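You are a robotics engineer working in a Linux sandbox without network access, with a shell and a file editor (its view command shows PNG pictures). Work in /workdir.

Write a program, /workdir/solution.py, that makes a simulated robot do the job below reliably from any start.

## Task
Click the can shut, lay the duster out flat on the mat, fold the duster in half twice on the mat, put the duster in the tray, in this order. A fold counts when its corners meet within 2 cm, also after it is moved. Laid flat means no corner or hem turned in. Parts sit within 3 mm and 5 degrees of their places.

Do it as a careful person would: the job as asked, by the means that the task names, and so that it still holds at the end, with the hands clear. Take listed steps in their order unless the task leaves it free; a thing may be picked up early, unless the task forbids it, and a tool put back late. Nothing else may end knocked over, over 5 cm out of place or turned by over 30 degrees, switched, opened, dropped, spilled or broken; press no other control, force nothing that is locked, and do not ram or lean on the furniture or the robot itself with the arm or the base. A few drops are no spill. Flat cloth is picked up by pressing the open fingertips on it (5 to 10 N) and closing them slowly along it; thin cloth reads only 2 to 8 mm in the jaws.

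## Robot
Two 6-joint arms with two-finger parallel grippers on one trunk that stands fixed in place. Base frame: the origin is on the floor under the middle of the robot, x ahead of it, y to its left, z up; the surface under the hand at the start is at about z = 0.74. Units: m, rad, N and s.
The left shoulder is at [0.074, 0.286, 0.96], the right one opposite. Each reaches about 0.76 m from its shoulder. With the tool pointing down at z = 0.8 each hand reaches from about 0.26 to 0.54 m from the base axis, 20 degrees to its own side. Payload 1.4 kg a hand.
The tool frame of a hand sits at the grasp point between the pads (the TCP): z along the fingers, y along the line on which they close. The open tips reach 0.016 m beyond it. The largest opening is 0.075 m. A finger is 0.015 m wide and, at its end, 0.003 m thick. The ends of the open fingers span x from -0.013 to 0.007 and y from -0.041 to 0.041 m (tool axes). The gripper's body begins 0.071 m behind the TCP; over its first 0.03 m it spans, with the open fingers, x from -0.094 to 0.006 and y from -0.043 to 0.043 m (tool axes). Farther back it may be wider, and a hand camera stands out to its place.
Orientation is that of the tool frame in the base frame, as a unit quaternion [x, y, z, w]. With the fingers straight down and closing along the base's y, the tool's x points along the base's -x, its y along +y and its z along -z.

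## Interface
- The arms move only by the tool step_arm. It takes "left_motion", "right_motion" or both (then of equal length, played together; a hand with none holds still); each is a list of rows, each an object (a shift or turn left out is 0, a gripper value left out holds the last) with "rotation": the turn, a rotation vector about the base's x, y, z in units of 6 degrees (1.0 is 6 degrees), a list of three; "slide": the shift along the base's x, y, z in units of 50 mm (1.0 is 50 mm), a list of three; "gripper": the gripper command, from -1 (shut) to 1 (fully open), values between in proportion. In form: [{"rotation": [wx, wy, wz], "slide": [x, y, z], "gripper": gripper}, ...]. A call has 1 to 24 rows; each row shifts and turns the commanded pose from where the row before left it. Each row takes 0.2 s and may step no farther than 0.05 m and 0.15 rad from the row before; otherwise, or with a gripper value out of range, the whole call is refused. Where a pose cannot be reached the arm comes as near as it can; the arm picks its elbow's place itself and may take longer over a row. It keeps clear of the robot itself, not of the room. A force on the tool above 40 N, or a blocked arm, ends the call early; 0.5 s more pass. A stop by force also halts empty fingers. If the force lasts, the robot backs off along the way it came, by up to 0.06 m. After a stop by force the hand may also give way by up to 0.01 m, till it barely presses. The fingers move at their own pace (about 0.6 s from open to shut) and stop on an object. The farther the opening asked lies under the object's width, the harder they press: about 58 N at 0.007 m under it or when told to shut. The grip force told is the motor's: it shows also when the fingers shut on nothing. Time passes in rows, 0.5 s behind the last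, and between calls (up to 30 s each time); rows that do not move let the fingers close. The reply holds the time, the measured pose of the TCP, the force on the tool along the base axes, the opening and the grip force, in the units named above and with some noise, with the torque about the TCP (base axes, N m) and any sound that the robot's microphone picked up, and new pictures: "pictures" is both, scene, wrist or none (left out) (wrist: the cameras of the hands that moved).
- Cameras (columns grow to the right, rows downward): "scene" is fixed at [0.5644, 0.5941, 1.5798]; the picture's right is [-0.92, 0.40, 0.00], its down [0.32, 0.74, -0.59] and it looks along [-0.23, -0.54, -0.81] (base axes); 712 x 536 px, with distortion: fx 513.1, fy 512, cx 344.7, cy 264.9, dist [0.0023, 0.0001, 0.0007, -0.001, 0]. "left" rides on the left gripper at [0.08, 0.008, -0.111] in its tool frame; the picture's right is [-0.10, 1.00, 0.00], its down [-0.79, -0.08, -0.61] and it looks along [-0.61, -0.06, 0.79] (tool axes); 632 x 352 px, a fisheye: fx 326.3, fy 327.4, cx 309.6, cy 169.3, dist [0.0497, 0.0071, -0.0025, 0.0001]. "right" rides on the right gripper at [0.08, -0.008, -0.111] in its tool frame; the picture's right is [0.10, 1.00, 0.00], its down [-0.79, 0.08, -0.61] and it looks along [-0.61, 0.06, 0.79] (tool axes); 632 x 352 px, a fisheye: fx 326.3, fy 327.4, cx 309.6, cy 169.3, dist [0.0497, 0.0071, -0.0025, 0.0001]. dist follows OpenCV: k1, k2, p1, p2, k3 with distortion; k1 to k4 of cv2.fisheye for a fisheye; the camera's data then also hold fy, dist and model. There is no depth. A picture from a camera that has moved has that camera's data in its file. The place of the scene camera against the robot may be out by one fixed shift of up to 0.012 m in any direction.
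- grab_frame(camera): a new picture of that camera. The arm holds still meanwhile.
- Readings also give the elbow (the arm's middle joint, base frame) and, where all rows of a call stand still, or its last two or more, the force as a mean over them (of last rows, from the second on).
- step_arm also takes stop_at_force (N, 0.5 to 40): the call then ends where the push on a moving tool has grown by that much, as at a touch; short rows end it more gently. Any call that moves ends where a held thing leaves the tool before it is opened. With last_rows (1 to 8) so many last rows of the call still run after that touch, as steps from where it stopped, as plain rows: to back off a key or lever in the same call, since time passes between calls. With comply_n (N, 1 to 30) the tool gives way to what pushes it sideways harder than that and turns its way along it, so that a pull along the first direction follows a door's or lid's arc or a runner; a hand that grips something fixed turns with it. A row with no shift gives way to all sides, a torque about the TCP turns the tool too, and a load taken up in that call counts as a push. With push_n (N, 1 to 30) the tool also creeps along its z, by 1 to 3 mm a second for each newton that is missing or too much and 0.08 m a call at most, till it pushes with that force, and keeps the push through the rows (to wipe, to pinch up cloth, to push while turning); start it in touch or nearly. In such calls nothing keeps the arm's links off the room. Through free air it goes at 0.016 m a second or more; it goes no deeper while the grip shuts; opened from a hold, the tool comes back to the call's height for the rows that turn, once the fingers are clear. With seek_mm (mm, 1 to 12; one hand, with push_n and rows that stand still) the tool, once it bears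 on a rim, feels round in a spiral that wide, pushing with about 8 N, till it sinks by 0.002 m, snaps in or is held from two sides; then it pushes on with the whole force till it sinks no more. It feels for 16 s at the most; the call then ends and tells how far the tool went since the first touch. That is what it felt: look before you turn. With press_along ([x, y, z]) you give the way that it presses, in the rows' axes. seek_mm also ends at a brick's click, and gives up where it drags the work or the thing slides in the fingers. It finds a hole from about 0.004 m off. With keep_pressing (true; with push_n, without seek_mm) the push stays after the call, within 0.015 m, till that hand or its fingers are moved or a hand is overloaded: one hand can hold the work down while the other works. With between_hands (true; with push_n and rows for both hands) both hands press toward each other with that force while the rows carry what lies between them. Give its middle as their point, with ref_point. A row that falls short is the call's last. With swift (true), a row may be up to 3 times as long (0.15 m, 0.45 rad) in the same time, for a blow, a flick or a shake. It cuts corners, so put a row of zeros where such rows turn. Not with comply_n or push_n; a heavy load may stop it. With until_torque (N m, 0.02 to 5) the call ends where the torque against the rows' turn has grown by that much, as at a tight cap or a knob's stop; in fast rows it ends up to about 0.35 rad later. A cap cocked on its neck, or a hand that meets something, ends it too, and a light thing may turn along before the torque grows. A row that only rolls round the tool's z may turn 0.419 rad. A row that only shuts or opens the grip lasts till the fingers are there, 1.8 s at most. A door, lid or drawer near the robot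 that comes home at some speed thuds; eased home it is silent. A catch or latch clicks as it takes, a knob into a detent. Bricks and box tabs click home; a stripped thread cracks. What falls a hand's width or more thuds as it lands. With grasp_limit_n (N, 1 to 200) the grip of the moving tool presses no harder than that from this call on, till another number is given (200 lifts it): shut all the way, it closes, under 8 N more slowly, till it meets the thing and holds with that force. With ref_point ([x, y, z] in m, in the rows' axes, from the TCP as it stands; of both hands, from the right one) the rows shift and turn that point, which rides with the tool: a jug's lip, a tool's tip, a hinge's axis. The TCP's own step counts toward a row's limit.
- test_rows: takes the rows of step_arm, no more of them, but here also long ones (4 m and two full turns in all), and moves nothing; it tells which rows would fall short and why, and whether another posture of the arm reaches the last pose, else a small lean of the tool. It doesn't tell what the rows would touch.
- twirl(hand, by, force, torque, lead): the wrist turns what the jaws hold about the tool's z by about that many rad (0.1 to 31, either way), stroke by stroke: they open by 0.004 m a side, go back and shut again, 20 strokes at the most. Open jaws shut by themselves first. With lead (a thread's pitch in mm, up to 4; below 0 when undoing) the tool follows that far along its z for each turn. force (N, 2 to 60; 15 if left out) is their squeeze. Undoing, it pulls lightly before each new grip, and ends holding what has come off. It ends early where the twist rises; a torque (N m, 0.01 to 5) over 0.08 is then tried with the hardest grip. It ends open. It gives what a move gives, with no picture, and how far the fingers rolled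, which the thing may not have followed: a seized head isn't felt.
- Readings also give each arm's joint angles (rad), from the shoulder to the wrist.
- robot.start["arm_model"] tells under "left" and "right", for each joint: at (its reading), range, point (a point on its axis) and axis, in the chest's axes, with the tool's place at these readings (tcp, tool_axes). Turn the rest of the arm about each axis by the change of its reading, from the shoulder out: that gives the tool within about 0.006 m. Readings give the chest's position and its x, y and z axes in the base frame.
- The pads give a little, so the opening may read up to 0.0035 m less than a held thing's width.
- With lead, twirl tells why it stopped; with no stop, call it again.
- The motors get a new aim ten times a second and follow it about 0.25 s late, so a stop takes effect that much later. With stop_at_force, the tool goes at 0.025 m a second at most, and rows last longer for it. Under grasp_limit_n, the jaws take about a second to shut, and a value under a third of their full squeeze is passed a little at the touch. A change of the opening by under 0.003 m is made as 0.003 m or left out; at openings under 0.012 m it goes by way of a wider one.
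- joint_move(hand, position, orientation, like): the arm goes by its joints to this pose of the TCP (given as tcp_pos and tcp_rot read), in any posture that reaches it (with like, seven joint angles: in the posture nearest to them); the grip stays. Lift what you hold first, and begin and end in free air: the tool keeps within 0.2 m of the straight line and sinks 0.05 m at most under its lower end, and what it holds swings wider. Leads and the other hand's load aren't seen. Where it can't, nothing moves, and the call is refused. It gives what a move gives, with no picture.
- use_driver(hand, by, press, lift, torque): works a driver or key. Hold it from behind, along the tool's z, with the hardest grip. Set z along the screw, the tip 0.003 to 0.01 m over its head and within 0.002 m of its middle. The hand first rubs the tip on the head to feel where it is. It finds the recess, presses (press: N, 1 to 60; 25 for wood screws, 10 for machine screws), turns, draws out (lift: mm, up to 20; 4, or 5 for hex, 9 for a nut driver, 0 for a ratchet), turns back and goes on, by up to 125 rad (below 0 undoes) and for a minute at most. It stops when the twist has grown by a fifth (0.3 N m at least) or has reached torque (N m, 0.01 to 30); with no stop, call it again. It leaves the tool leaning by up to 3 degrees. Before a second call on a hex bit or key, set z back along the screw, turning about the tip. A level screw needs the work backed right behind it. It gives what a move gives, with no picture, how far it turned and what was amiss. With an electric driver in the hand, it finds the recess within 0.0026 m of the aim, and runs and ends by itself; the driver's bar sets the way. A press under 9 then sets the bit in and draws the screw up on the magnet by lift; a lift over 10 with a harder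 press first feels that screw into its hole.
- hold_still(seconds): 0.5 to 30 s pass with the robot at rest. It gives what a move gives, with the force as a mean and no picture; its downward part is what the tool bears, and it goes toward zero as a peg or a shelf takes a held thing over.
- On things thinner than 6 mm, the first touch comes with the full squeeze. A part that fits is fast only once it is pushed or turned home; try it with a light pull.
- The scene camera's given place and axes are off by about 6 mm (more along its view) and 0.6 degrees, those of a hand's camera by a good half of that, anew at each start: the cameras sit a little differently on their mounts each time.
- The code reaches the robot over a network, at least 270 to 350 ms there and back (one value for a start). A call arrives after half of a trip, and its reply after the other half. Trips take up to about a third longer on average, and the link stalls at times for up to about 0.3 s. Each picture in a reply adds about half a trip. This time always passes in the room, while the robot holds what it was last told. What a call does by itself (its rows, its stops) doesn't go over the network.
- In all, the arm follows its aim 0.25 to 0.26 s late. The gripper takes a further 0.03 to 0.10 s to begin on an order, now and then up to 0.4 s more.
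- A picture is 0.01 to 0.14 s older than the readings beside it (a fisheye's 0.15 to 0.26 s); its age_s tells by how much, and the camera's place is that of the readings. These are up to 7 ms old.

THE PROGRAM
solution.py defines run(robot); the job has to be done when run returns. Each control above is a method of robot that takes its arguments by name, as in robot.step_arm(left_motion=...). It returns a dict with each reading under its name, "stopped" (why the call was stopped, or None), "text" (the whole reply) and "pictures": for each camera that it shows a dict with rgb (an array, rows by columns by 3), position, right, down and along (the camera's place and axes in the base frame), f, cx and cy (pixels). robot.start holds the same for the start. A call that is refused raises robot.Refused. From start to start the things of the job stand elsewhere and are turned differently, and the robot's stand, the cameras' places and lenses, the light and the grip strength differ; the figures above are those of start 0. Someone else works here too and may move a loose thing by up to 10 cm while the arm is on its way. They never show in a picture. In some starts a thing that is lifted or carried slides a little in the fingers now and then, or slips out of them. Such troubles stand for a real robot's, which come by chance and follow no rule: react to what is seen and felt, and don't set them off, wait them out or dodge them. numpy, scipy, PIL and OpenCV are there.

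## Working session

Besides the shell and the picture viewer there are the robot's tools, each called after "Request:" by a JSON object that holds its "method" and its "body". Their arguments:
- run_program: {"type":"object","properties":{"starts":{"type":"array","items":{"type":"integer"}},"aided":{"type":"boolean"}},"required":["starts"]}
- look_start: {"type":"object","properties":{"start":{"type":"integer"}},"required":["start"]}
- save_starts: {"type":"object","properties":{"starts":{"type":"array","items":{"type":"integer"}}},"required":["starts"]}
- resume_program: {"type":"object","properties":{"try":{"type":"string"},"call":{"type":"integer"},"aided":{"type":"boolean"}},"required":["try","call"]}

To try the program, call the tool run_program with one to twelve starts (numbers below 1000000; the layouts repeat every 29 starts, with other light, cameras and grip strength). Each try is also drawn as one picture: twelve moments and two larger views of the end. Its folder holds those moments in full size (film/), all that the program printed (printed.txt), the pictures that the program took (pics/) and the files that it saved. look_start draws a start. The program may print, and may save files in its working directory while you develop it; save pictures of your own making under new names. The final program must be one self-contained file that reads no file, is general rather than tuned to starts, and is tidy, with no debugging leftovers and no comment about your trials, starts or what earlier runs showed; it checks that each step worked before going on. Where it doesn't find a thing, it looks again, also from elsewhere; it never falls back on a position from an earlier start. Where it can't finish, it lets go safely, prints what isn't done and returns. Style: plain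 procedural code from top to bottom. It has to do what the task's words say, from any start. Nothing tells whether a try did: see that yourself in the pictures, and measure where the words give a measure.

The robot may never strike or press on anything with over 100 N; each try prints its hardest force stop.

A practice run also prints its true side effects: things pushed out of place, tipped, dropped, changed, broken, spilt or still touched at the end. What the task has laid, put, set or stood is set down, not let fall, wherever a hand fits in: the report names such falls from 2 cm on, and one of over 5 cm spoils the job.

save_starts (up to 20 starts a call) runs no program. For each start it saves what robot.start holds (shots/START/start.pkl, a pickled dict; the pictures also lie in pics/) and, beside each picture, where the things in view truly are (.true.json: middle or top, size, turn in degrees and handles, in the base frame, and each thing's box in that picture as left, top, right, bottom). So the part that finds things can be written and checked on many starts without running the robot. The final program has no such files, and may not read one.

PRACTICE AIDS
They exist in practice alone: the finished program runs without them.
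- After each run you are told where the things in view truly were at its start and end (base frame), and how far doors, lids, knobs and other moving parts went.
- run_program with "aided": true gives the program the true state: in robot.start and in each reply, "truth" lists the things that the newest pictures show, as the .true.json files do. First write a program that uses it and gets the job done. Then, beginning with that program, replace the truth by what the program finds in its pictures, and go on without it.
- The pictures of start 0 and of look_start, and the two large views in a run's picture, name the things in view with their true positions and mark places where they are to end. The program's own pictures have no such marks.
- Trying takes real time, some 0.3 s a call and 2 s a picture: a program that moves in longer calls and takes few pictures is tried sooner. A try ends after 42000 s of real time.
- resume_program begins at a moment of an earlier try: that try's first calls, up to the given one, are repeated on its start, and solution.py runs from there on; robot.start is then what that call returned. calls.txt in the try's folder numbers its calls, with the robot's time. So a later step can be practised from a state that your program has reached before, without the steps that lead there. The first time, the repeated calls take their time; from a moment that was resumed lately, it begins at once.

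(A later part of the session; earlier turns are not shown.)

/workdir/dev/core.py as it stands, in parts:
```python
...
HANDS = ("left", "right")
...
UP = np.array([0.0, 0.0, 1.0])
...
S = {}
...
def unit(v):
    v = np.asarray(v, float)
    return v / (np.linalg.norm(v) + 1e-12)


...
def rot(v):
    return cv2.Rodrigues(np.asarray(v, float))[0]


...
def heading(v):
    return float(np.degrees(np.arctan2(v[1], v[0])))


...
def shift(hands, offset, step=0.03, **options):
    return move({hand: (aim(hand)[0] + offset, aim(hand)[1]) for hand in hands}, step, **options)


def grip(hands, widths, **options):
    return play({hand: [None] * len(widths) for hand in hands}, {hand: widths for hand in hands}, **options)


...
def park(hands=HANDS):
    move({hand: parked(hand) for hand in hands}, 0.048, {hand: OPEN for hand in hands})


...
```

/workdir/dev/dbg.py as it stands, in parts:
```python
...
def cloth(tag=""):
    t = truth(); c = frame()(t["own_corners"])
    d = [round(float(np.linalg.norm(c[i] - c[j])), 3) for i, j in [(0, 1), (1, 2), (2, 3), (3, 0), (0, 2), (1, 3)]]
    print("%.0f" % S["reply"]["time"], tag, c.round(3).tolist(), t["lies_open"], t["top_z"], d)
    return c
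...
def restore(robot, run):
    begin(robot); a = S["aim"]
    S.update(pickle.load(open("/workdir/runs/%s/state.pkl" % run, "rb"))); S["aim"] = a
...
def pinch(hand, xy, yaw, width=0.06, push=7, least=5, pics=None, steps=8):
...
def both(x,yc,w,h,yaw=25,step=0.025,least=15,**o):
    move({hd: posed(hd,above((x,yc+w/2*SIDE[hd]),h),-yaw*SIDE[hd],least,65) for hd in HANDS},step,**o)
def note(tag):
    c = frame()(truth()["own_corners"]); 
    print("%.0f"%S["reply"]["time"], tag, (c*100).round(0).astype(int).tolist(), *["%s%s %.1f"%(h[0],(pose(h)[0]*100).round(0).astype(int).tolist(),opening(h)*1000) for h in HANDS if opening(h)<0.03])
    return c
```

```bash
cd /workdir/dev; cat core.py
```

```text
import cv2
import numpy as np
from scipy.optimize import least_squares
from scipy.spatial.transform import Rotation

HANDS = ("left", "right")
SIDE = {"left": 1.0, "right": -1.0}
OTHER = {"left": "right", "right": "left"}
UP = np.array([0.0, 0.0, 1.0])
TABLE = 0.74
OPEN = 0.075
DOWN_TOOL = np.diag([-1.0, 1.0, -1.0])
TIP = np.array([0.003, 0.0, 0.016])
ERROR_TERMS = 24

S = {}


# ---------------------------------------------------------------- geometry

def unit(v):
    v = np.asarray(v, float)
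    return v / (np.linalg.norm(v) + 1e-12)


def length(v):
    return float(np.linalg.norm(v))


def rot(v):
    return cv2.Rodrigues(np.asarray(v, float))[0]


def rotvec(R):
    return Rotation.from_matrix(R).as_rotvec()


def heading(v):
    return float(np.degrees(np.arctan2(v[1], v[0])))


def direction(degrees):
    return np.array([np.cos(np.radians(degrees)), np.sin(np.radians(degrees))])


def wrap(degrees, period=360.0):
    return (degrees + period / 2) % period - period / 2


def above(xy, height):
    return np.array([xy[0], xy[1], TABLE + height])


# ---------------------------------------------------------------- arm model

def tool(yaw, pitch=0.0):
    """Fingers down, turned by yaw and leaning forward by pitch (degrees)."""
    return rot([0, 0, np.radians(yaw)]) @ rot([0, -np.radians(pitch), 0]) @ DOWN_TOOL


def shoulder(hand):
    return np.array([0.06, 0.3 * SIDE[hand], 0.96])


def arm_chain(hand, p, R):
    """Joint points and axes for a TCP pose, and how far it is from the arm's limits."""
    upper, fore = 0.264, 0.2523
    wrist = p - 0.044 * R[:, 0] - 0.1663 * R[:, 2]
    w = wrist - shoulder(hand)
    Z = rot([0, 0, np.arctan2(w[1], w[0])])
    M = Z.T @ R @ DOWN_TOOL
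    pitch, side, roll = np.arctan2(M[0, 2], M[2, 2]), -np.arcsin(np.clip(M[1, 2], -1, 1)), np.arctan2(M[1, 0], M[1, 1])
    x, z = np.hypot(w[0], w[1]) - 0.02 + 0.074 * np.sin(pitch), w[2] + 0.074 * np.cos(pitch)
    span = np.hypot(x, z)
    bend = np.arccos(np.clip((span ** 2 - upper ** 2 - fore ** 2) / (2 * upper * fore), -1, 1))
    lift = np.arctan2(x, z) - np.arctan2(fore * np.sin(bend), upper + fore * np.cos(bend))
    elbow = bend + 0.2402
    margin = min((upper + fore - span) * 8, 3.054 - elbow, 1.536 - abs(pitch + np.pi - lift - elbow),
                 1.536 - abs(side), 2.059 - abs(roll), lift + 1.2)
    P = Z @ rot([0, pitch, 0])
    top = shoulder(hand) + 0.02 * Z[:, 0]
    points = [shoulder(hand), top, top + upper * Z @ [np.sin(lift), 0, np.cos(lift)], wrist + 0.074 * P[:, 2], wrist, wrist]
    return np.array(points), np.array([UP, Z[:, 1], Z[:, 1], Z[:, 1], P[:, 0], R[:, 2]]), margin


def error_basis(hand, p, R):
    """Turn and shift of the tool for each kind of error: joint zeros, mounts, sag and link lengths."""
    points, axes, _ = arm_chain(hand, p, R)
    joint = np.c_[axes, np.cross(axes, p - points)]
    sag = np.sum(axes * np.cross(p - 0.04 * R[:, 0] - 0.13 * R[:, 2] - points, -UP), axis=1)
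    eye, none = np.eye(3), np.zeros((3, 3))
    links = np.diff(points[1:5], axis=0)
    return np.vstack([0.03 * joint,
                      0.012 * np.c_[eye, np.cross(eye, p - points[0])][:2], 0.007 * np.c_[none, eye],
                      0.008 * np.c_[R.T, none], 0.005 * np.c_[none, R.T],
                      0.1 * (joint * sag[:, None])[1:5],
                      0.003 * np.c_[none, links / np.linalg.norm(links, axis=1, keepdims=True)]]).T


def read_pose(hand, reply=None):
    reply = reply or S["reply"]
    return np.array(reply[hand + "_tcp_pos"], float), Rotation.from_quat(reply[hand + "_tcp_rot"]).as_matrix()


def to_true(hand, p, R):
    """Where the fingertips truly are when the arm reads this pose."""
    e = error_basis(hand, p, R) @ S["error"][hand]
    R = rot(e[:3]) @ R
    return p + e[3:] + R @ (TIP + S["tip"][hand]), R


def to_read(hand, tip, R):
    p, Q = tip - R @ TIP, R
    for _ in range(3):
        e = error_basis(hand, p, Q) @ S["error"][hand]
        p, Q = tip - e[3:] - R @ (TIP + S["tip"][hand]), rot(-e[:3]) @ R
    return p, Q


def pose(hand):
    return to_true(hand, *read_pose(hand))


def aim(hand):
    return to_true(hand, *S["aim"][hand])


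def margin(hand, tip, R):
    return arm_chain(hand, *to_read(hand, np.asarray(tip, float), R))[2]


def posed(hand, tip, yaw, least=0.0, most=35.0):
    """A pose at this point with the least lean that the arm reaches with ease."""
    tip, best = np.asarray(tip, float), None
    for pitch in np.arange(least, most + 0.1, 2.5):
        room = min(margin(hand, tip, tool(yaw, pitch)), 0.2)
        if best is None or room > best[0]:
            best = room, tool(yaw, pitch)
        if room >= 0.2:
            break
    return tip, best[1]


# ---------------------------------------------------------------- motion

def line(start, goal, step=0.03, rows=None):
    (p0, R0), (p1, R1) = start, goal
    turn = rotvec(R1 @ R0.T)
    rows = rows or max(1, int(np.ceil(max(length(p1 - p0) / step, length(turn) / 0.13))))
    return [(p0 + (p1 - p0) * k / rows, rot(turn * k / rows) @ R0) for k in range(1, rows + 1)]


def play(paths, widths=None, **options):
    """Send true fingertip poses, one a row (None holds still), with the openings wanted in each row."""
    widths = widths or {}
    count = max(len(path) for path in paths.values())
    for first in range(0, count, 24):
        motions, last = {}, min(count, first + 24)
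        for hand, path in paths.items():
            rows = motions[hand + "_motion"] = []
            for k in range(first, last):
                p0, R0 = S["aim"][hand]
                p, R = to_read(hand, *path[k]) if k < len(path) and path[k] is not None else (p0, R0)
                slide, turn = p - p0, rotvec(R @ R0.T)
                slide, turn = slide * min(1, 0.0495 / (length(slide) + 1e-9)), turn * min(1, 0.148 / (length(turn) + 1e-9))
                rows.append({"slide": (slide / 0.05).tolist(), "rotation": (turn / np.radians(6)).tolist()})
                if hand in widths:
                    width = np.atleast_1d(widths[hand])
                    rows[-1]["gripper"] = float(np.clip(2 * width[min(k, len(width) - 1)] / OPEN - 1, -1, 1))
                S["aim"][hand] = p0 + slide, rot(turn) @ R0
        extra = {k: v for k, v in options.items() if k != "pictures" or last == count}
        S["reply"] = S["robot"].step_arm(**motions, **extra)
        if S["reply"]["stopped"]:
            for hand in paths:
                S["aim"][hand] = read_pose(hand)
            return False
        if "push_n" in options:
            for hand in paths:
                S["aim"][hand] = read_pose(hand)[0], S["aim"][hand][1]
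    return True


def move(goals, step=0.04, widths=None, rest=0, **options):
    """Straight lines to the goals, all hands arriving together."""
    starts = {hand: aim(hand) for hand in goals}
    rows = max(len(line(starts[hand], goals[hand], step)) for hand in goals)
    return play({hand: line(starts[hand], goals[hand], rows=rows) + [None] * rest for hand in goals}, widths, **options)


def shift(hands, offset, step=0.03, **options):
    return move({hand: (aim(hand)[0] + offset, aim(hand)[1]) for hand in hands}, step, **options)


def grip(hands, widths, **options):
    return play({hand: [None] * len(widths) for hand in hands}, {hand: widths for hand in hands}, **options)


def opening(hand):
    return S["reply"][hand + "_opening"]


# ---------------------------------------------------------------- cameras

def lens(cam):
    return np.array([cam["f"], cam.get("fy", cam["f"])]), np.array([cam["cx"], cam["cy"]]), np.array(cam.get("dist", [0.0] * 5), float)


def rays(cam, pixels):
    """Unit rays through pixels, in the camera's own axes."""
    f, centre, dist = lens(cam)
    m = (np.asarray(pixels, float).reshape(-1, 2) - centre) / f
    if cam.get("model") == "fisheye":
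        bent = angle = np.linalg.norm(m, axis=1) + 1e-9
        for _ in range(6):
            angle = bent / np.polyval(np.r_[dist[3::-1], 1], angle ** 2)
        return np.c_[m * (np.sin(angle) / bent)[:, None], np.cos(angle)]
    d = np.c_[cv2.undistortPoints(m[:, None], np.eye(3), dist)[:, 0], np.ones(len(m))] if len(m) else np.zeros((0, 3))
    return d / np.linalg.norm(d, axis=1, keepdims=True)


def pixels_of(cam, d):
    """Pixels of directions given in the camera's own axes."""
    f, centre, dist = lens(cam)
    if cam.get("model") == "fisheye":
        r = np.hypot(d[:, 0], d[:, 1]) + 1e-12
        angle = np.minimum(np.arctan2(r, d[:, 2]), 1.6)
        return d[:, :2] * (angle * np.polyval(np.r_[dist[3::-1], 1], angle ** 2) / r)[:, None] * f + centre
    x, y = np.clip(d[:, :2] / np.maximum(d[:, 2:], 1e-3), -2, 2).T
    r2 = x * x + y * y
    k = 1 + dist[0] * r2 + dist[1] * r2 ** 2 + dist[4] * r2 ** 3
    return np.c_[x * k + 2 * dist[2] * x * y + dist[3] * (r2 + 2 * x * x),
                 y * k + 2 * dist[3] * x * y + dist[2] * (r2 + 2 * y * y)] * f + centre


def camera_pose(view, e=None):
    """The camera's true place and axes."""
    if e is None:
        e = view["basis"] @ S["error"][view["name"]]
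    E = rot(e[:3])
    return view["pivot"] + e[3:] + E @ (view["position"] - view["pivot"]), E @ view["axes"]


def project(view, points):
    place, axes = camera_pose(view)
    return pixels_of(view, (np.asarray(points, float).reshape(-1, 3) - place) @ axes)


def on_plane(view, pixels, height=0.0):
    """Where pixels lie on a level plane at this height over the table."""
    place, axes = camera_pose(view)
    d = rays(view, pixels) @ axes.T
    return place[:2] + d[:, :2] * ((TABLE + height - place[2]) / np.minimum(d[:, 2], -0.02))[:, None]


def sample(image, pixels):
    q = np.asarray(pixels, np.float32)
    flat = q.reshape(len(q), -1, 2)
    return cv2.remap(image, flat, None, cv2.INTER_LINEAR, borderMode=cv2.BORDER_REPLICATE).reshape(q.shape[:-1] + image.shape[2:])


def make_view(name, reply, picture):
    """A picture with what is needed to place it, and its colours sorted."""
    view = dict(picture, name=name, position=np.array(picture["position"], float))
    u, _, vt = np.linalg.svd(np.array([picture["right"], picture["down"], picture["along"]], float).T)
    view["axes"] = u @ vt
    if name == "scene":
        view["pivot"], view["basis"] = view["position"], np.diag([0.01] * 3 + [0.01] * 3)
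    else:
        view["pivot"], view["tool"] = read_pose(name, reply)
        view["basis"] = error_basis(name, view["pivot"], view["tool"])
    x = cv2.GaussianBlur(picture["rgb"].astype(np.float32), (0, 0), 0.8) + 4
    top = x.max(2)
    pale = (x.min(2) > 0.75 * top) & (top > np.percentile(top, 60)) & (top < 250)
    if name not in S["white"] and pale.sum() > 2000:
        S["white"][name] = np.median(x[pale], axis=0)
    white = S["white"].get(name, np.ones(3, np.float32))
    view["log"] = np.log(x * (white.mean() / white)).astype(np.float32)
    r, g, b = view["log"].transpose(2, 0, 1)
    view["green"] = (g - r > 0.3) & (g - b > 0.12)
    view["blue"] = (b - r > 0.55) & (b - g > 0.35)
    view["yellow"] = (r - b > 0.33) & (r - g > 0.03) & (r - g < 0.6) & (g - b > 0.17)
    return view


def blobs(mask, smallest):
    """The connected parts of a mask, largest first."""
    count, labels, stats, _ = cv2.connectedComponentsWithStats(mask.astype(np.uint8))
    return [labels == i for i in np.argsort(-stats[1:, 4]) + 1 if stats[i, 4] >= smallest]


def tidy(mask, size=3):
    return cv2.morphologyEx(mask.astype(np.uint8), cv2.MORPH_OPEN, np.ones((size, size), np.uint8)) > 0


def outline(mask):
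    """Border pixels of a mask, and the outward direction at each."""
    contours, _ = cv2.findContours(mask.astype(np.uint8), cv2.RETR_LIST, cv2.CHAIN_APPROX_NONE)
    if not contours:
        return np.zeros((0, 2)), np.zeros((0, 2))
    p = np.vstack(contours)[:, 0]
    soft = cv2.GaussianBlur(mask.astype(np.float32), (0, 0), 2.5)
    n = -np.c_[cv2.Sobel(soft, -1, 1, 0)[p[:, 1], p[:, 0]], cv2.Sobel(soft, -1, 0, 1)[p[:, 1], p[:, 0]]]
    inside = (p.min(1) > 5) & (p[:, 0] < mask.shape[1] - 6) & (p[:, 1] < mask.shape[0] - 6)
    return p[inside].astype(float), (n / (np.linalg.norm(n, axis=1, keepdims=True) + 1e-9))[inside]


def table_border(view, mask):
    """Exact pixels of a dark mask's border where the pale table lies behind it."""
    p, n = outline(mask)
    if not len(p):
        return p
    t = np.arange(-3, 5.1, 0.5)
    r, g, b = sample(view["log"], p[:, None] + n[:, None] * t[:, None]).transpose(2, 0, 1)
    good = (np.abs(r - g)[:, -1] < 0.1) & (np.abs(b - g)[:, -1] < 0.12) & (r[:, -1] - r[:, 0] > 0.7)
    v = np.exp(r)
    share = np.clip((v[:, -1:] - v) / (v[:, -1:] - v[:, :1] + 1e-6), 0, 1)
    return (p + n * (t[0] - 0.25 + 0.5 * share.sum(1))[:, None])[good]


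# ---------------------------------------------------------------- calibration on the mat's edges

def mat_corners(mat=None):
    x, y, turn, a, b = S["mat"] if mat is None else mat
    return np.array([[a, b], [-a, b], [-a, -b], [a, -b]]) @ rot([0, 0, turn])[:2, :2].T + [x, y]


def mat_pixels(view):
    parts = blobs(tidy(view["green"], 5), 600)
    if not parts:
        return np.zeros((0, 2))
    return table_border(view, np.any([m for m in parts if m.sum() > 0.2 * parts[0].sum()], axis=0))


def edge_misfit(view, x, sides=None):
    """Pixel distances from the seen mat edge to the model; x is the camera's error, then the mat."""
    place, axes = camera_pose(view, x[:6])
    d = view["edge"] @ axes.T
    a = np.c_[mat_corners(x[6:]), np.full(4, TABLE)] - place
    b = np.roll(a, -1, axis=0)
    n = np.cross(a, b)
    n /= np.linalg.norm(n, axis=1, keepdims=True)
    off = d @ n.T
    if sides is None:
        a, b = (v / np.linalg.norm(v, axis=1, keepdims=True) for v in (a, b))
        beyond = np.maximum(0, np.maximum(-d @ np.cross(n, a).T, -d @ np.cross(b, n).T))
        sides = np.argmin(np.hypot(off, beyond), axis=1)
    return off[np.arange(len(d)), sides] * view["f"], sides


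def calibrate(scales=(3.0, 1.5)):
    """Fit the mat, the scene camera and both arms' errors to all mat edges seen so far."""
    spans = {"scene": slice(5, 11), "left": slice(11, 11 + ERROR_TERMS), "right": slice(11 + ERROR_TERMS, None)}
    for scale in scales:
        x = np.r_[S["mat"], S["error"]["scene"], S["error"]["left"], S["error"]["right"]]
        prior = np.r_[np.full(5, 1 / 0.03 ** 2), np.ones(len(x) - 5)]
        H, g = np.diag(prior), prior * (x - np.r_[S["mat_seen"], np.zeros(len(x) - 5)])
        for view in S["edges"]:
            local = np.r_[view["basis"] @ S["error"][view["name"]], S["mat"]]
            r, sides = edge_misfit(view, local)
            J = np.array([edge_misfit(view, local + 1e-5 * e, sides)[0] - r for e in np.eye(11)]).T / 1e-5
            A = np.zeros((len(r), len(x)))
            A[:, :5], A[:, spans[view["name"]]] = J[:, 6:], J[:, :6] @ view["basis"]
            w = (2.0 if view["name"] == "scene" else 0.25) / (1 + (r / scale) ** 2)
            H, g = H + A.T @ (A * w[:, None]), g + A.T @ (w * r)
        x -= np.linalg.solve(H, g)
        S["mat"] = x[:5]
        S["error"] = {name: x[span] for name, span in spans.items()}


def remember_edges(view):
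    edge = mat_pixels(view)
    if len(edge) >= 40:
        edge = edge[np.linspace(0, len(edge) - 1, 200 if view["name"] == "scene" else 48).astype(int)]
        S["edges"].append(dict({k: view[k] for k in ("name", "position", "axes", "pivot", "basis", "f")}, edge=rays(view, edge)))


def views(learn=True):
    """The pictures of the last reply; the mat's edges in them refine the calibration."""
    found = {name: make_view(name, S["reply"], picture) for name, picture in S["reply"].get("pictures", {}).items()}
    if learn:
        for name in HANDS:
            if name in found:
                remember_edges(found[name])
        calibrate()
    return found


def look(name="scene"):
    return make_view(name, S["reply"], S["robot"].grab_frame(camera=name)["pictures"][name])


def find_fingertips(hand, shots):
    """How far the fingertips lie from where the hand's camera expects them."""
    view = shots[0]
    bright = cv2.GaussianBlur(np.max([v["rgb"].max(2) for v in shots], axis=0).astype(np.float32), (0, 0), 0.7)

    def expected(offset):
        tips = view["pivot"] + (offset + [[0.0065, -0.0388, 0.0135], [0.0065, 0.0388, 0.0135]]) @ view["tool"].T
        return pixels_of(view, (tips - view["position"]) @ view["axes"])

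    seen = []
    for u, v in np.round(expected(np.zeros(3))).astype(int):
        patch = cv2.resize(bright[v - 30:v + 45, u - 30:u + 30], None, fx=4, fy=4, interpolation=cv2.INTER_LINEAR)
        dark = blobs(patch < np.percentile(patch, 3) + 0.5 * (np.percentile(patch, 70) - np.percentile(patch, 3)), 1000)
        if not dark or dark[0][0].any():
            return np.zeros(3)
        rows, columns = np.nonzero(dark[0])
        seen.append([u - 30.4 + columns[rows < rows.min() + 8].mean() / 4, v - 30.4 + rows.min() / 4])
    fit = least_squares(lambda d: np.r_[(expected(d) - seen).ravel(), d / 0.008], np.zeros(3))
    return fit.x if length(fit.x) < 0.015 else np.zeros(3)


def begin(robot):
    S.clear()
    S.update(robot=robot, reply=robot.start, edges=[], white={}, tip={hand: np.zeros(3) for hand in HANDS},
             error={"scene": np.zeros(6), "left": np.zeros(ERROR_TERMS), "right": np.zeros(ERROR_TERMS)})
    S["aim"] = {hand: read_pose(hand) for hand in HANDS}


def find_mat(view):
    if len(mat_pixels(view)) < 200:
        return False
    points = on_plane(view, outline(blobs(tidy(view["green"], 7), 1)[0])[0])
    centre, size, turn = cv2.minAreaRect(points.astype(np.float32))
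    if abs(wrap(turn, 180)) > 45:
        size = size[::-1]
    S["mat"] = S["mat_seen"] = np.r_[centre, np.radians(wrap(turn, 90)), np.array(size) / 2]
    remember_edges(view)
    calibrate((30, 10, 3))
    return True


def parked(hand):
    return np.array([0.22, 0.41 * SIDE[hand], 0.97]), tool(20 * SIDE[hand])


def park(hands=HANDS):
    move({hand: parked(hand) for hand in hands}, 0.048, {hand: OPEN for hand in hands})


def survey():
    """Find the mat, then view it with both hands to learn where the arms truly are."""
    park()
    if not find_mat(look()):
        return False
    x, y = S["mat"][:2]
    shots = {hand: [] for hand in HANDS}
    plan = [((-0.20, 0.20, 0.22), 35, 0), ((-0.02, 0.20, 0.13), 75, 10), ((-0.17, 0.13, 0.11), 5, 15), ((-0.10, 0.17, 0.20), 45, 25)]
    for (dx, dy, height), yaw, pitch in plan:
        move({hand: posed(hand, above((max(x + dx, 0.23), y + dy * SIDE[hand]), height), -yaw * SIDE[hand], pitch) for hand in HANDS},
             0.048, rest=2, pictures="wrist")
        for hand, view in views(False).items():
            shots[hand].append(view)
            remember_edges(view)
    calibrate((40, 20, 10, 5, 3, 1.5, 1.5))
    for hand in HANDS:
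        S["tip"][hand] = find_fingertips(hand, shots[hand])
    return True
```

```bash
cd /workdir/dev; cat dbg.py; cat e8.py; cat mk.sh; cat sheet.py; ls /workdir/runs
```

```text
import time, pickle, os
np.set_printoptions(precision=3, suppress=True, linewidth=170)
T0 = time.time()
def truth(name="duster"):
    r = S["robot"].grab_frame(camera="scene")
    return [t for t in r["truth"] if t["name"] == name][0]
def frame():
    m = np.array([t for t in S["robot"].start["truth"] if t["name"] == "mat"][0]["top"]) if "off" not in S else None
    if m is not None: S["off"] = m
    return lambda p: np.r_[S["mat"][:2], 0] + (np.array(p) - S["off"] * [1, 1, 0]) @ rot([0, 0, S["mat"][2]]).T
def cloth(tag=""):
    t = truth(); c = frame()(t["own_corners"])
    d = [round(float(np.linalg.norm(c[i] - c[j])), 3) for i, j in [(0, 1), (1, 2), (2, 3), (3, 0), (0, 2), (1, 3)]]
    print("%.0f" % S["reply"]["time"], tag, c.round(3).tolist(), t["lies_open"], t["top_z"], d)
    return c
def show(tag, hands=HANDS):
    r = S["reply"]
    print("%.0f %s" % (r["time"], tag), *["%s p%s aim%s f%s o%.4f" % (h[0], pose(h)[0], aim(h)[0], r[h + "_wrist_force"], r[h + "_opening"]) for h in hands], (r["stopped"] or "")[:70])
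def keep():
    pickle.dump({k: v for k, v in S.items() if k not in ("robot", "reply")}, open("state.pkl", "wb"))
def restore(robot, run):
    begin(robot); a = S["aim"]
    S.update(pickle.load(open("/workdir/runs/%s/state.pkl" % run, "rb"))); S["aim"] = a
def settle(goals, tol=0.002, tries=3, **options):
    for _ in range(tries):
        off = {h: goals[h] - pose(h)[0] for h in goals}
        if max(length(o) for o in off.values()) < tol: break
        move({h: (aim(h)[0] + off[h], aim(h)[1]) for h in goals}, rest=1, **options)
def pinch(hand, xy, yaw, width=0.06, push=7, least=5, pics=None, steps=8):
    p, R = posed(hand, above(xy, 0), yaw, least)
    o = {"pictures": "wrist"} if pics else {}
    move({hand: (p + 0.07 * UP, R)}, widths={hand: width})
    move({hand: (p + 0.015 * UP, R)}, 0.02, rest=1)
    settle({hand: p + 0.012 * UP}, tries=1)
    grip([hand], [width] * 6, push_n=push, press_along=[0, 0, -1], **o)
    grip([hand], list(np.linspace(width, 0, steps + 1)[1:]), push_n=push, press_along=[0, 0, -1], **o)
    if S["reply"]["stopped"]: grip([hand], [0, 0], push_n=push, press_along=[0, 0, -1], **o)

    return opening(hand) > 0.0006

def both(x,yc,w,h,yaw=25,step=0.025,least=15,**o):
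    move({hd: posed(hd,above((x,yc+w/2*SIDE[hd]),h),-yaw*SIDE[hd],least,65) for hd in HANDS},step,**o)
def note(tag):
    c = frame()(truth()["own_corners"]); 
    print("%.0f"%S["reply"]["time"], tag, (c*100).round(0).astype(int).tolist(), *["%s%s %.1f"%(h[0],(pose(h)[0]*100).round(0).astype(int).tolist(),opening(h)*1000) for h in HANDS if opening(h)<0.03])
    return c
def hang_and_tail(h,mx,my):
    s=SIDE[h]; yaw=-45*s
    shift([h], 0.15*UP, 0.03)
    move({h: posed(h,[mx-0.05,my,1.12],yaw,30,70)},0.03)
    a=np.array([mx-0.14,my-0.09*s]); b=np.array([mx+0.11,my+0.14*s])
    move({h: posed(h,above(a,0.44),yaw,30,70)},0.03,rest=3); c=note('hang')
    L=pose(h)[0][2]-c[:,2].min(); print('L %.2f'%L)
    move({h: posed(h,above(a,L+0.01),yaw,30,70)},0.03)
    b=a+unit(b-a)*(L-0.03)
    move({h: posed(h,above(b,0.13),yaw*0.6,20,60)},0.025); c2=note('tail')
    k=c[:,2].argmin(); d=unit(b-c2[k,:2])
    pinch(OTHER[h], c2[k,:2]+0.02*d, heading(d), 0.05,least=15,pics=1)
    shift([OTHER[h]], 0.06*UP, 0.02); note('lift')
    return L
def run(robot):
    begin(robot); survey(); frame(); keep()
    park(['left'])
    mx,my=S['mat'][:2]
    c = note('start'); cen=frame()(truth()['centre'])
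    pinch('right', c[1] + 0.008*unit(cen-c[1]), heading(cen-c[1]), 0.04, push=2, least=25, steps=4, pics=1)
    L=hang_and_tail('right',mx,my)
    if L<0.34:
        grip(['right'],[0.05]*2); shift(['right'],[0,-0.05,0.05]); park(['right'])
        L=hang_and_tail('left',mx,my)
    both(mx-0.1,my,0.25,0.26,40)
    both(mx-0.13,my,L-0.035,0.26,45,step=0.015,rest=3,pictures='wrist'); note('diag')
    both(mx-0.13,my,L-0.035,0.2,45)
    both(mx+0.10,my,L-0.035,0.06,30,pictures='wrist'); note('tri')
#!/bin/bash
cd /workdir/dev; cat "$@" > ../solution.py; python3 -m py_compile ../solution.py
import sys,glob,cv2,numpy as np,os
# sheet.py run pattern cols width [from to]
run=sorted(glob.glob(f'/workdir/runs/{sys.argv[1]}*'))[-1]
fs=sorted(f for p in sys.argv[2].split(',') for f in glob.glob(f'{run}/{p}'))
cols=int(sys.argv[3]); w=int(sys.argv[4])
if len(sys.argv)>5: fs=[f for f in fs if int(sys.argv[5])<=int(os.path.basename(f).split('_')[0])<=int(sys.argv[6])]
ims=[cv2.imread(f) for f in fs]
if os.environ.get("CROP"):
    x0,y0,x1,y1=map(int,os.environ["CROP"].split(",")); ims=[i[y0:y1,x0:x1] for i in ims]
h=max(int(i.shape[0]*w/i.shape[1]) for i in ims)
out=[]
for f,i in zip(fs,ims):
    o=np.zeros((h,w,3),np.uint8); r=cv2.resize(i,(w,int(i.shape[0]*w/i.shape[1])),interpolation=cv2.INTER_AREA if w<i.shape[1] else cv2.INTER_CUBIC); o[:r.shape[0]]=r
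    cv2.putText(o,os.path.basename(f)[:-4],(4,16),0,.5,(0,0,255),1); out.append(o)
while len(out)%cols: out.append(np.zeros_like(out[0]))
cv2.imwrite('/workdir/tmp/a.png',np.vstack([np.hstack(out[i:i+cols]) for i in range(0,len(out),cols)]))
print(run,len(fs))
003_start0
004_start0
005_start0
006_start0
007_start0
008_start0
008_start3
008_start5
009_start1
009_start3
009_start4
010_start4
011_start1
011_start3
011_start4
011_start7
```

View /workdir/runs/011_start1/film.png

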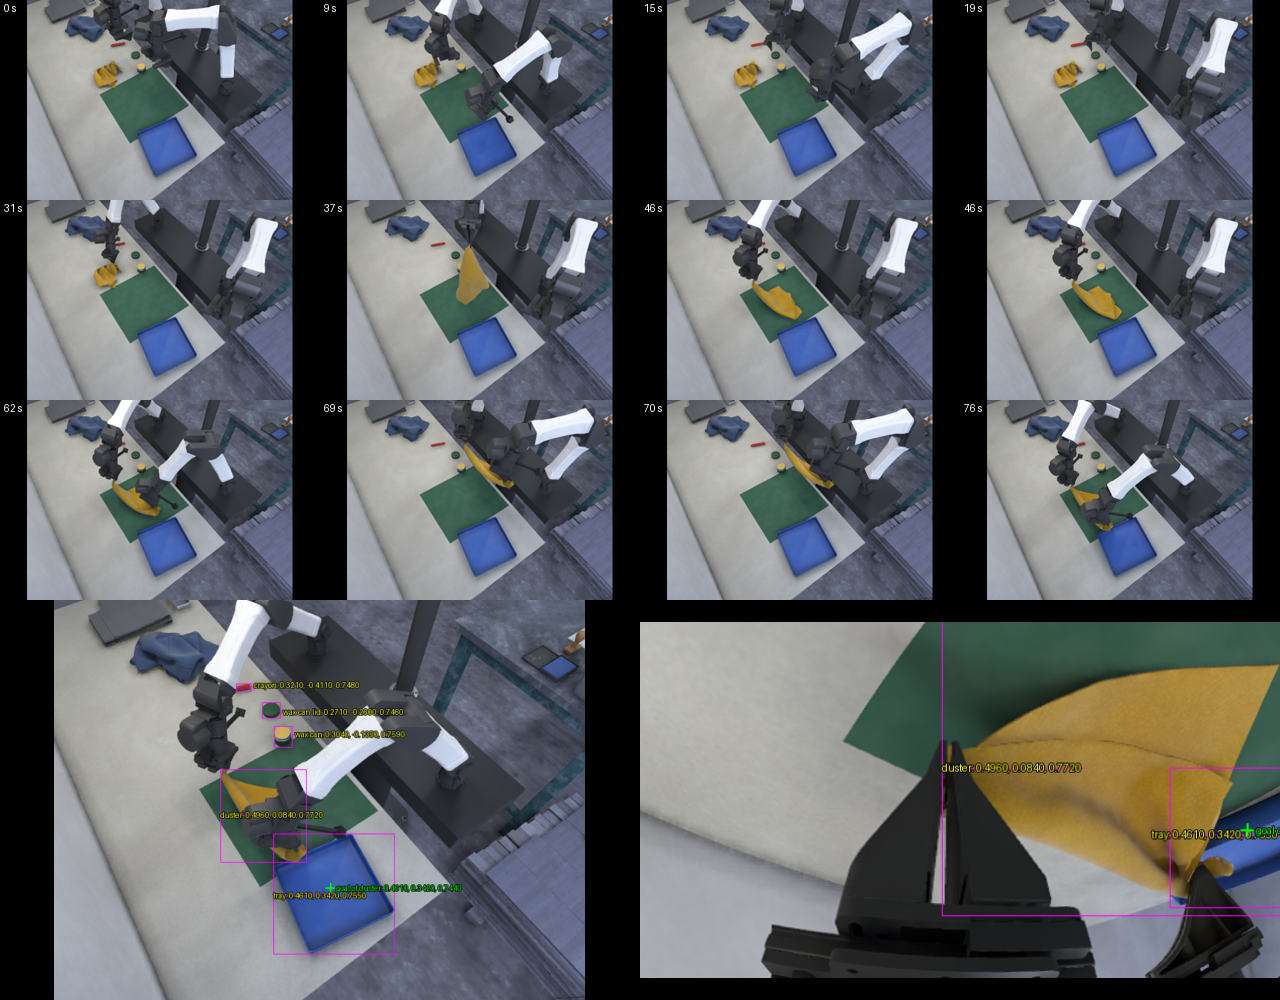

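```bash
cd /workdir/runs; cat 011_start1/printed.txt; cat 011_start1/calls.txt | cut -c1-150; python3 - <<'E'
import json,glob
f=sorted(glob.glob('/workdir/shots/1/pics/*scene*.true.json'))[0]
print(open(f).read()[:3500])
E
```

```text
19 start [[41, -18, 74], [41, -29, 75], [54, -19, 74], [51, -12, 74]]
39 hang [[27, 14, 92], [25, 13, 115], [28, 15, 94], [34, 17, 81]] r[27, 14, 115] 1.8
L 0.34
46 tail [[37, 5, 74], [49, -7, 88], [39, 1, 74], [37, 15, 74]] r[50, -7, 86] 1.8
64 lift [[35, 5, 74], [49, -7, 88], [38, 2, 75], [35, 16, 78]] l[37, 13, 77] 2.6 r[50, -7, 86] 1.8
69 diag [[25, 16, 92], [28, -11, 100], [20, 7, 84], [24, 22, 98]] l[27, 20, 98] 2.5 r[28, -10, 99] 1.8
74 tri [[43, 14, 75], [50, -10, 81], [36, 5, 74], [47, 21, 80]] l[50, 20, 79] 2.5 r[51, -10, 80] 1.8
1 2.4 s step_arm
2 2.8 s grab_frame
3 5.9 s step_arm
4 8.7 s step_arm
5 12.4 s step_arm
6 15.2 s step_arm
7 18.6 s step_arm
8 18.9 s grab_frame
9 19.4 s grab_frame
10 21.6 s step_arm
11 23.2 s step_arm
12 24.4 s step_arm
13 26.5 s step_arm
14 28.6 s step_arm
15 31.0 s step_arm
16 33.2 s step_arm
17 36.9 s step_arm
18 39.3 s step_arm
19 39.7 s grab_frame
20 41.5 s step_arm
21 45.6 s step_arm
22 46.0 s grab_frame
23 49.1 s step_arm
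24 50.8 s step_arm
25 52.0 s step_arm
26 54.0 s step_arm
27 62.0 s step_arm
28 63.7 s step_arm
29 64.1 s grab_frame
30 67.1 s step_arm
31 69.1 s step_arm
32 69.8 s grab_frame
33 71.4 s step_arm
34 74.5 s step_arm
35 75.3 s grab_frame
{"time_s": 0.0, "things": [{"name": "wax can", "centre": [0.304, -0.135, 0.759], "size": [0.054, 0.054, 0.039], "yaw": 50.0, "tilt": 0, "foot_top_z": [0.74, 0.779], "box": [295, 169, 319, 197]}, {"name": "wax can lid", "centre": [0.271, -0.26, 0.746], "size": [0.058, 0.058, 0.013], "yaw": -110.0, "tilt": 0, "foot_top_z": [0.74, 0.753], "box": [279, 137, 303, 158]}, {"name": "duster", "centre": [0.491, -0.223, 0.758], "corners": [[0.413, -0.289, 0.749], [0.568, -0.256, 0.754], [0.586, -0.167, 0.752], [0.411, -0.182, 0.741]], "top_z": 0.819, "own_corners": [[0.411, -0.182, 0.741], [0.413, -0.289, 0.749], [0.54, -0.182, 0.742], [0.506, -0.112, 0.741]], "lies_open": 0.25, "box": [179, 162, 258, 236]}, {"name": "mat", "top": [0.41, 0.055, 0.74], "size": [0.348, 0.38], "yaw": -90.0}, {"name": "tray", "top": [0.461, 0.342, 0.744], "size": [0.214, 0.214], "yaw": -100.0}, {"name": "crayon", "centre": [0.321, -0.411, 0.748], "size": [0.1, 0.016, 0.018], "yaw": -20.0, "tilt": 30, "foot_top_z": [0.736, 0.759], "box": [224, 112, 264, 125]}, {"name": "tray", "centre": [0.461, 0.342, 0.755], "size": [0.225, 0.225, 0.03], "yaw": -100.0, "tilt": 0, "foot_top_z": [0.74, 0.77], "box": [294, 313, 456, 474]}]}
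```

```bash
cd /workdir/dev; cat > e9.py <<'E'
def run(robot):
    restore(robot,'011_start1'); mx,my=S['mat'][:2]
    grip(['left'],[0.05]*3); shift(['left'],[0,0.03,0.08])
    c=note('rel'); k=2
    hem=unit(c[1]-c[k]); d=rot([0,0,np.radians(45)])@hem
    print(heading(d))
    pinch('left', c[k,:2]+0.022*d[:2], heading(d), 0.05, least=10, pics=1)
    shift(['left'],0.06*UP,0.02,rest=2,pictures='wrist'); note('lift')
    both(mx+0.05,my,0.2,0.2,35)
    both(mx+0.10,my,0.23,0.34,35,rest=3,pictures='wrist'); note('hang')
    both(mx+0.17,my,0.23,0.30,35); note('far')
    both(mx+0.0,my,0.23,0.15,35,least=10); note('mid')
    both(mx-0.14,my,0.23,0.025,40,least=5,rest=2,pictures='wrist'); note('down')
    grip(HANDS,[0.02,0.04,0.05,0.05]); shift(HANDS,[-0.02,0,0.08]); park(); cloth('end')
E
./mk.sh core.py dbg.py e9.py
```

```text
(no output)
```

Request:
{"method": "resume_program", "body": {"try": "011_start1", "call": 35, "aided": true}}

```text
start 1: the program ran to its end; ended at 113 s after 23 calls; force stops 0; side effects: none; picture: runs/012_start1/film.png
truly, at the start (base frame, m): wax can middle [0.304, -0.135, 0.759], turned 50.0 degrees; wax can lid middle [0.271, -0.26, 0.746], turned -110.0 degrees; duster middle [0.491, -0.223, 0.758], its own corners [[0.411, -0.182, 0.741], [0.413, -0.289, 0.749], [0.54, -0.182, 0.742], [0.506, -0.112, 0.741]], 25% lying open; mat top [0.41, 0.055, 0.74], turned -90.0 degrees; tray top [0.461, 0.342, 0.744], turned -100.0 degrees; crayon middle [0.321, -0.411, 0.748], turned -20.0 degrees; tray middle [0.461, 0.342, 0.755], turned -100.0 degrees
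truly, at the end (base frame, m): wax can middle [0.304, -0.135, 0.759], turned 50.0 degrees; wax can lid middle [0.271, -0.26, 0.746], turned -110.0 degrees; duster middle [0.386, 0.069, 0.745], its own corners [[0.45, 0.136, 0.742], [0.259, -0.064, 0.741], [0.243, 0.181, 0.747], [0.516, 0.178, 0.76]], 62% lying open; mat top [0.41, 0.055, 0.74], turned -90.0 degrees; tray top [0.461, 0.342, 0.744], turned -100.0 degrees; crayon middle [0.321, -0.411, 0.748], turned -20.0 degrees; tray middle [0.461, 0.342, 0.755], turned -100.0 degrees; blue shorts middle [0.425, -0.675, 0.766], its own corners (two of the hem, then the upper outer ends) [[0.453, -0.598, 0.741], [0.461, -0.775, 0.741], [0.42, -0.664, 0.761], [0.45, -0.655, 0.768]], the middle of its top edge [0.465, -0.604, 0.765], 21% lying open
79 rel [[43, 13, 74], [50, -10, 81], [36, 4, 74], [50, 22, 79]] r[51, -10, 80] 1.8
-0.6989841470728725
91 lift [[42, 13, 74], [50, -10, 81], [36, 4, 77], [53, 22, 79]] l[37, 5, 77] 2.0 r[51, -10, 80] 1.8
96 hang [[54, 13, 90], [49, -7, 106], [48, 17, 104], [55, 16, 82]] l[51, 17, 104] 2.0 r[51, -6, 106] 1.8
99 far [[60, 13, 88], [56, -7, 104], [55, 17, 101], [60, 16, 80]] l[57, 17, 102] 2.0 r[57, -6, 103] 1.8
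102 mid [[51, 12, 74], [41, -6, 91], [39, 17, 87], [58, 16, 76]] l[42, 17, 87] 2.0 r[42, -6, 89] 1.8
106 down [[45, 13, 74], [27, -7, 77], [25, 17, 75], [52, 17, 76]] l[28, 17, 75] 2.0 r[28, -6, 76] 1.8
112 end [[0.455, 0.133, 0.742], [0.262, -0.065, 0.741], [0.248, 0.18, 0.747], [0.521, 0.174, 0.76]] 0.62 0.764 [0.277, 0.246, 0.273, 0.08, 0.212, 0.354]
```

View /workdir/runs/012_start1/film.png

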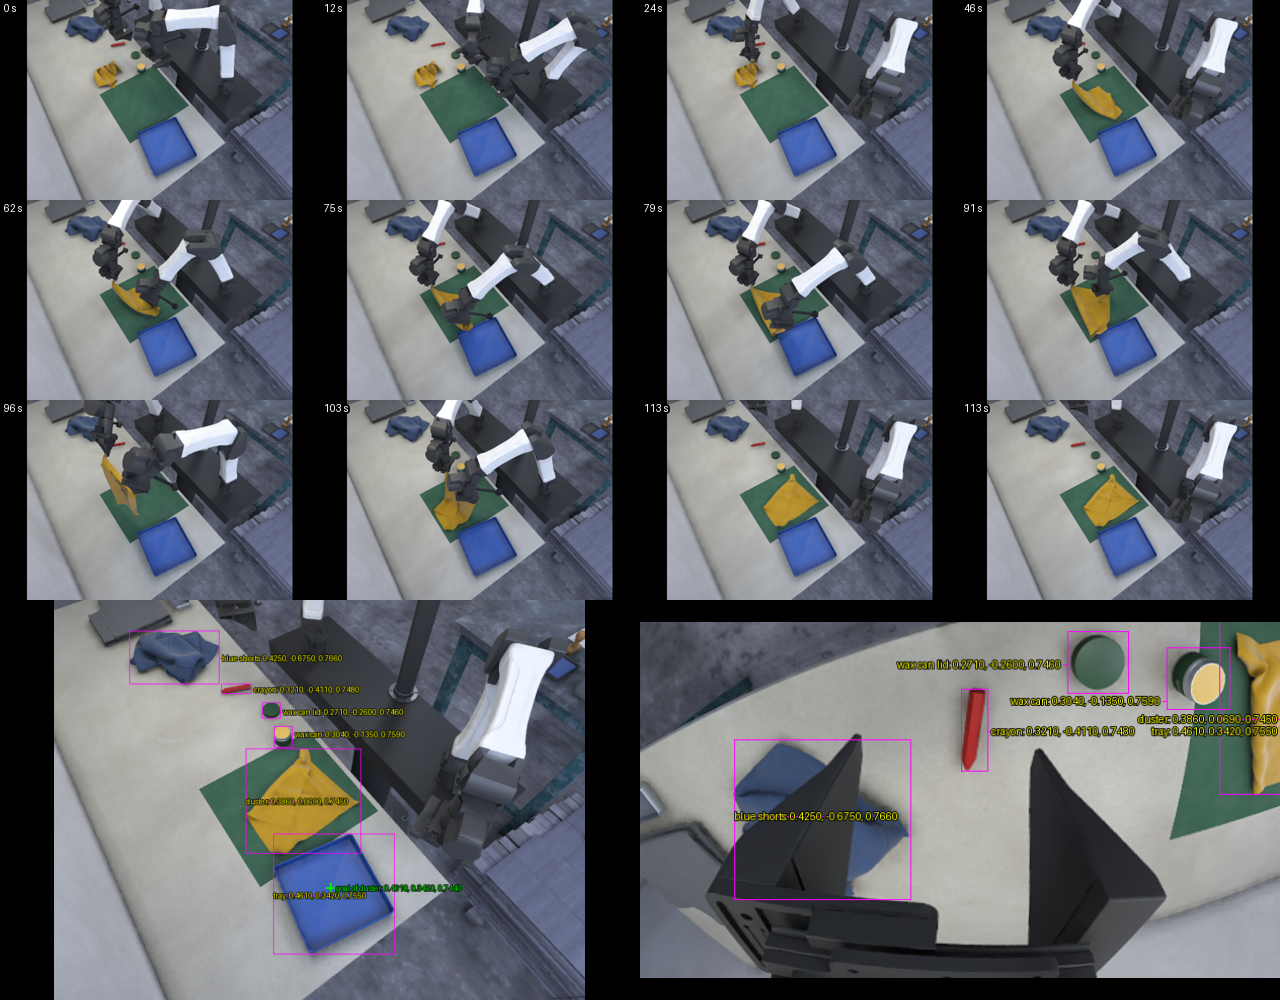

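```bash
cd /workdir/dev; python3 sheet.py 012 'pics/*.png' 4 400
```

```text
/workdir/runs/012_start1 15
```

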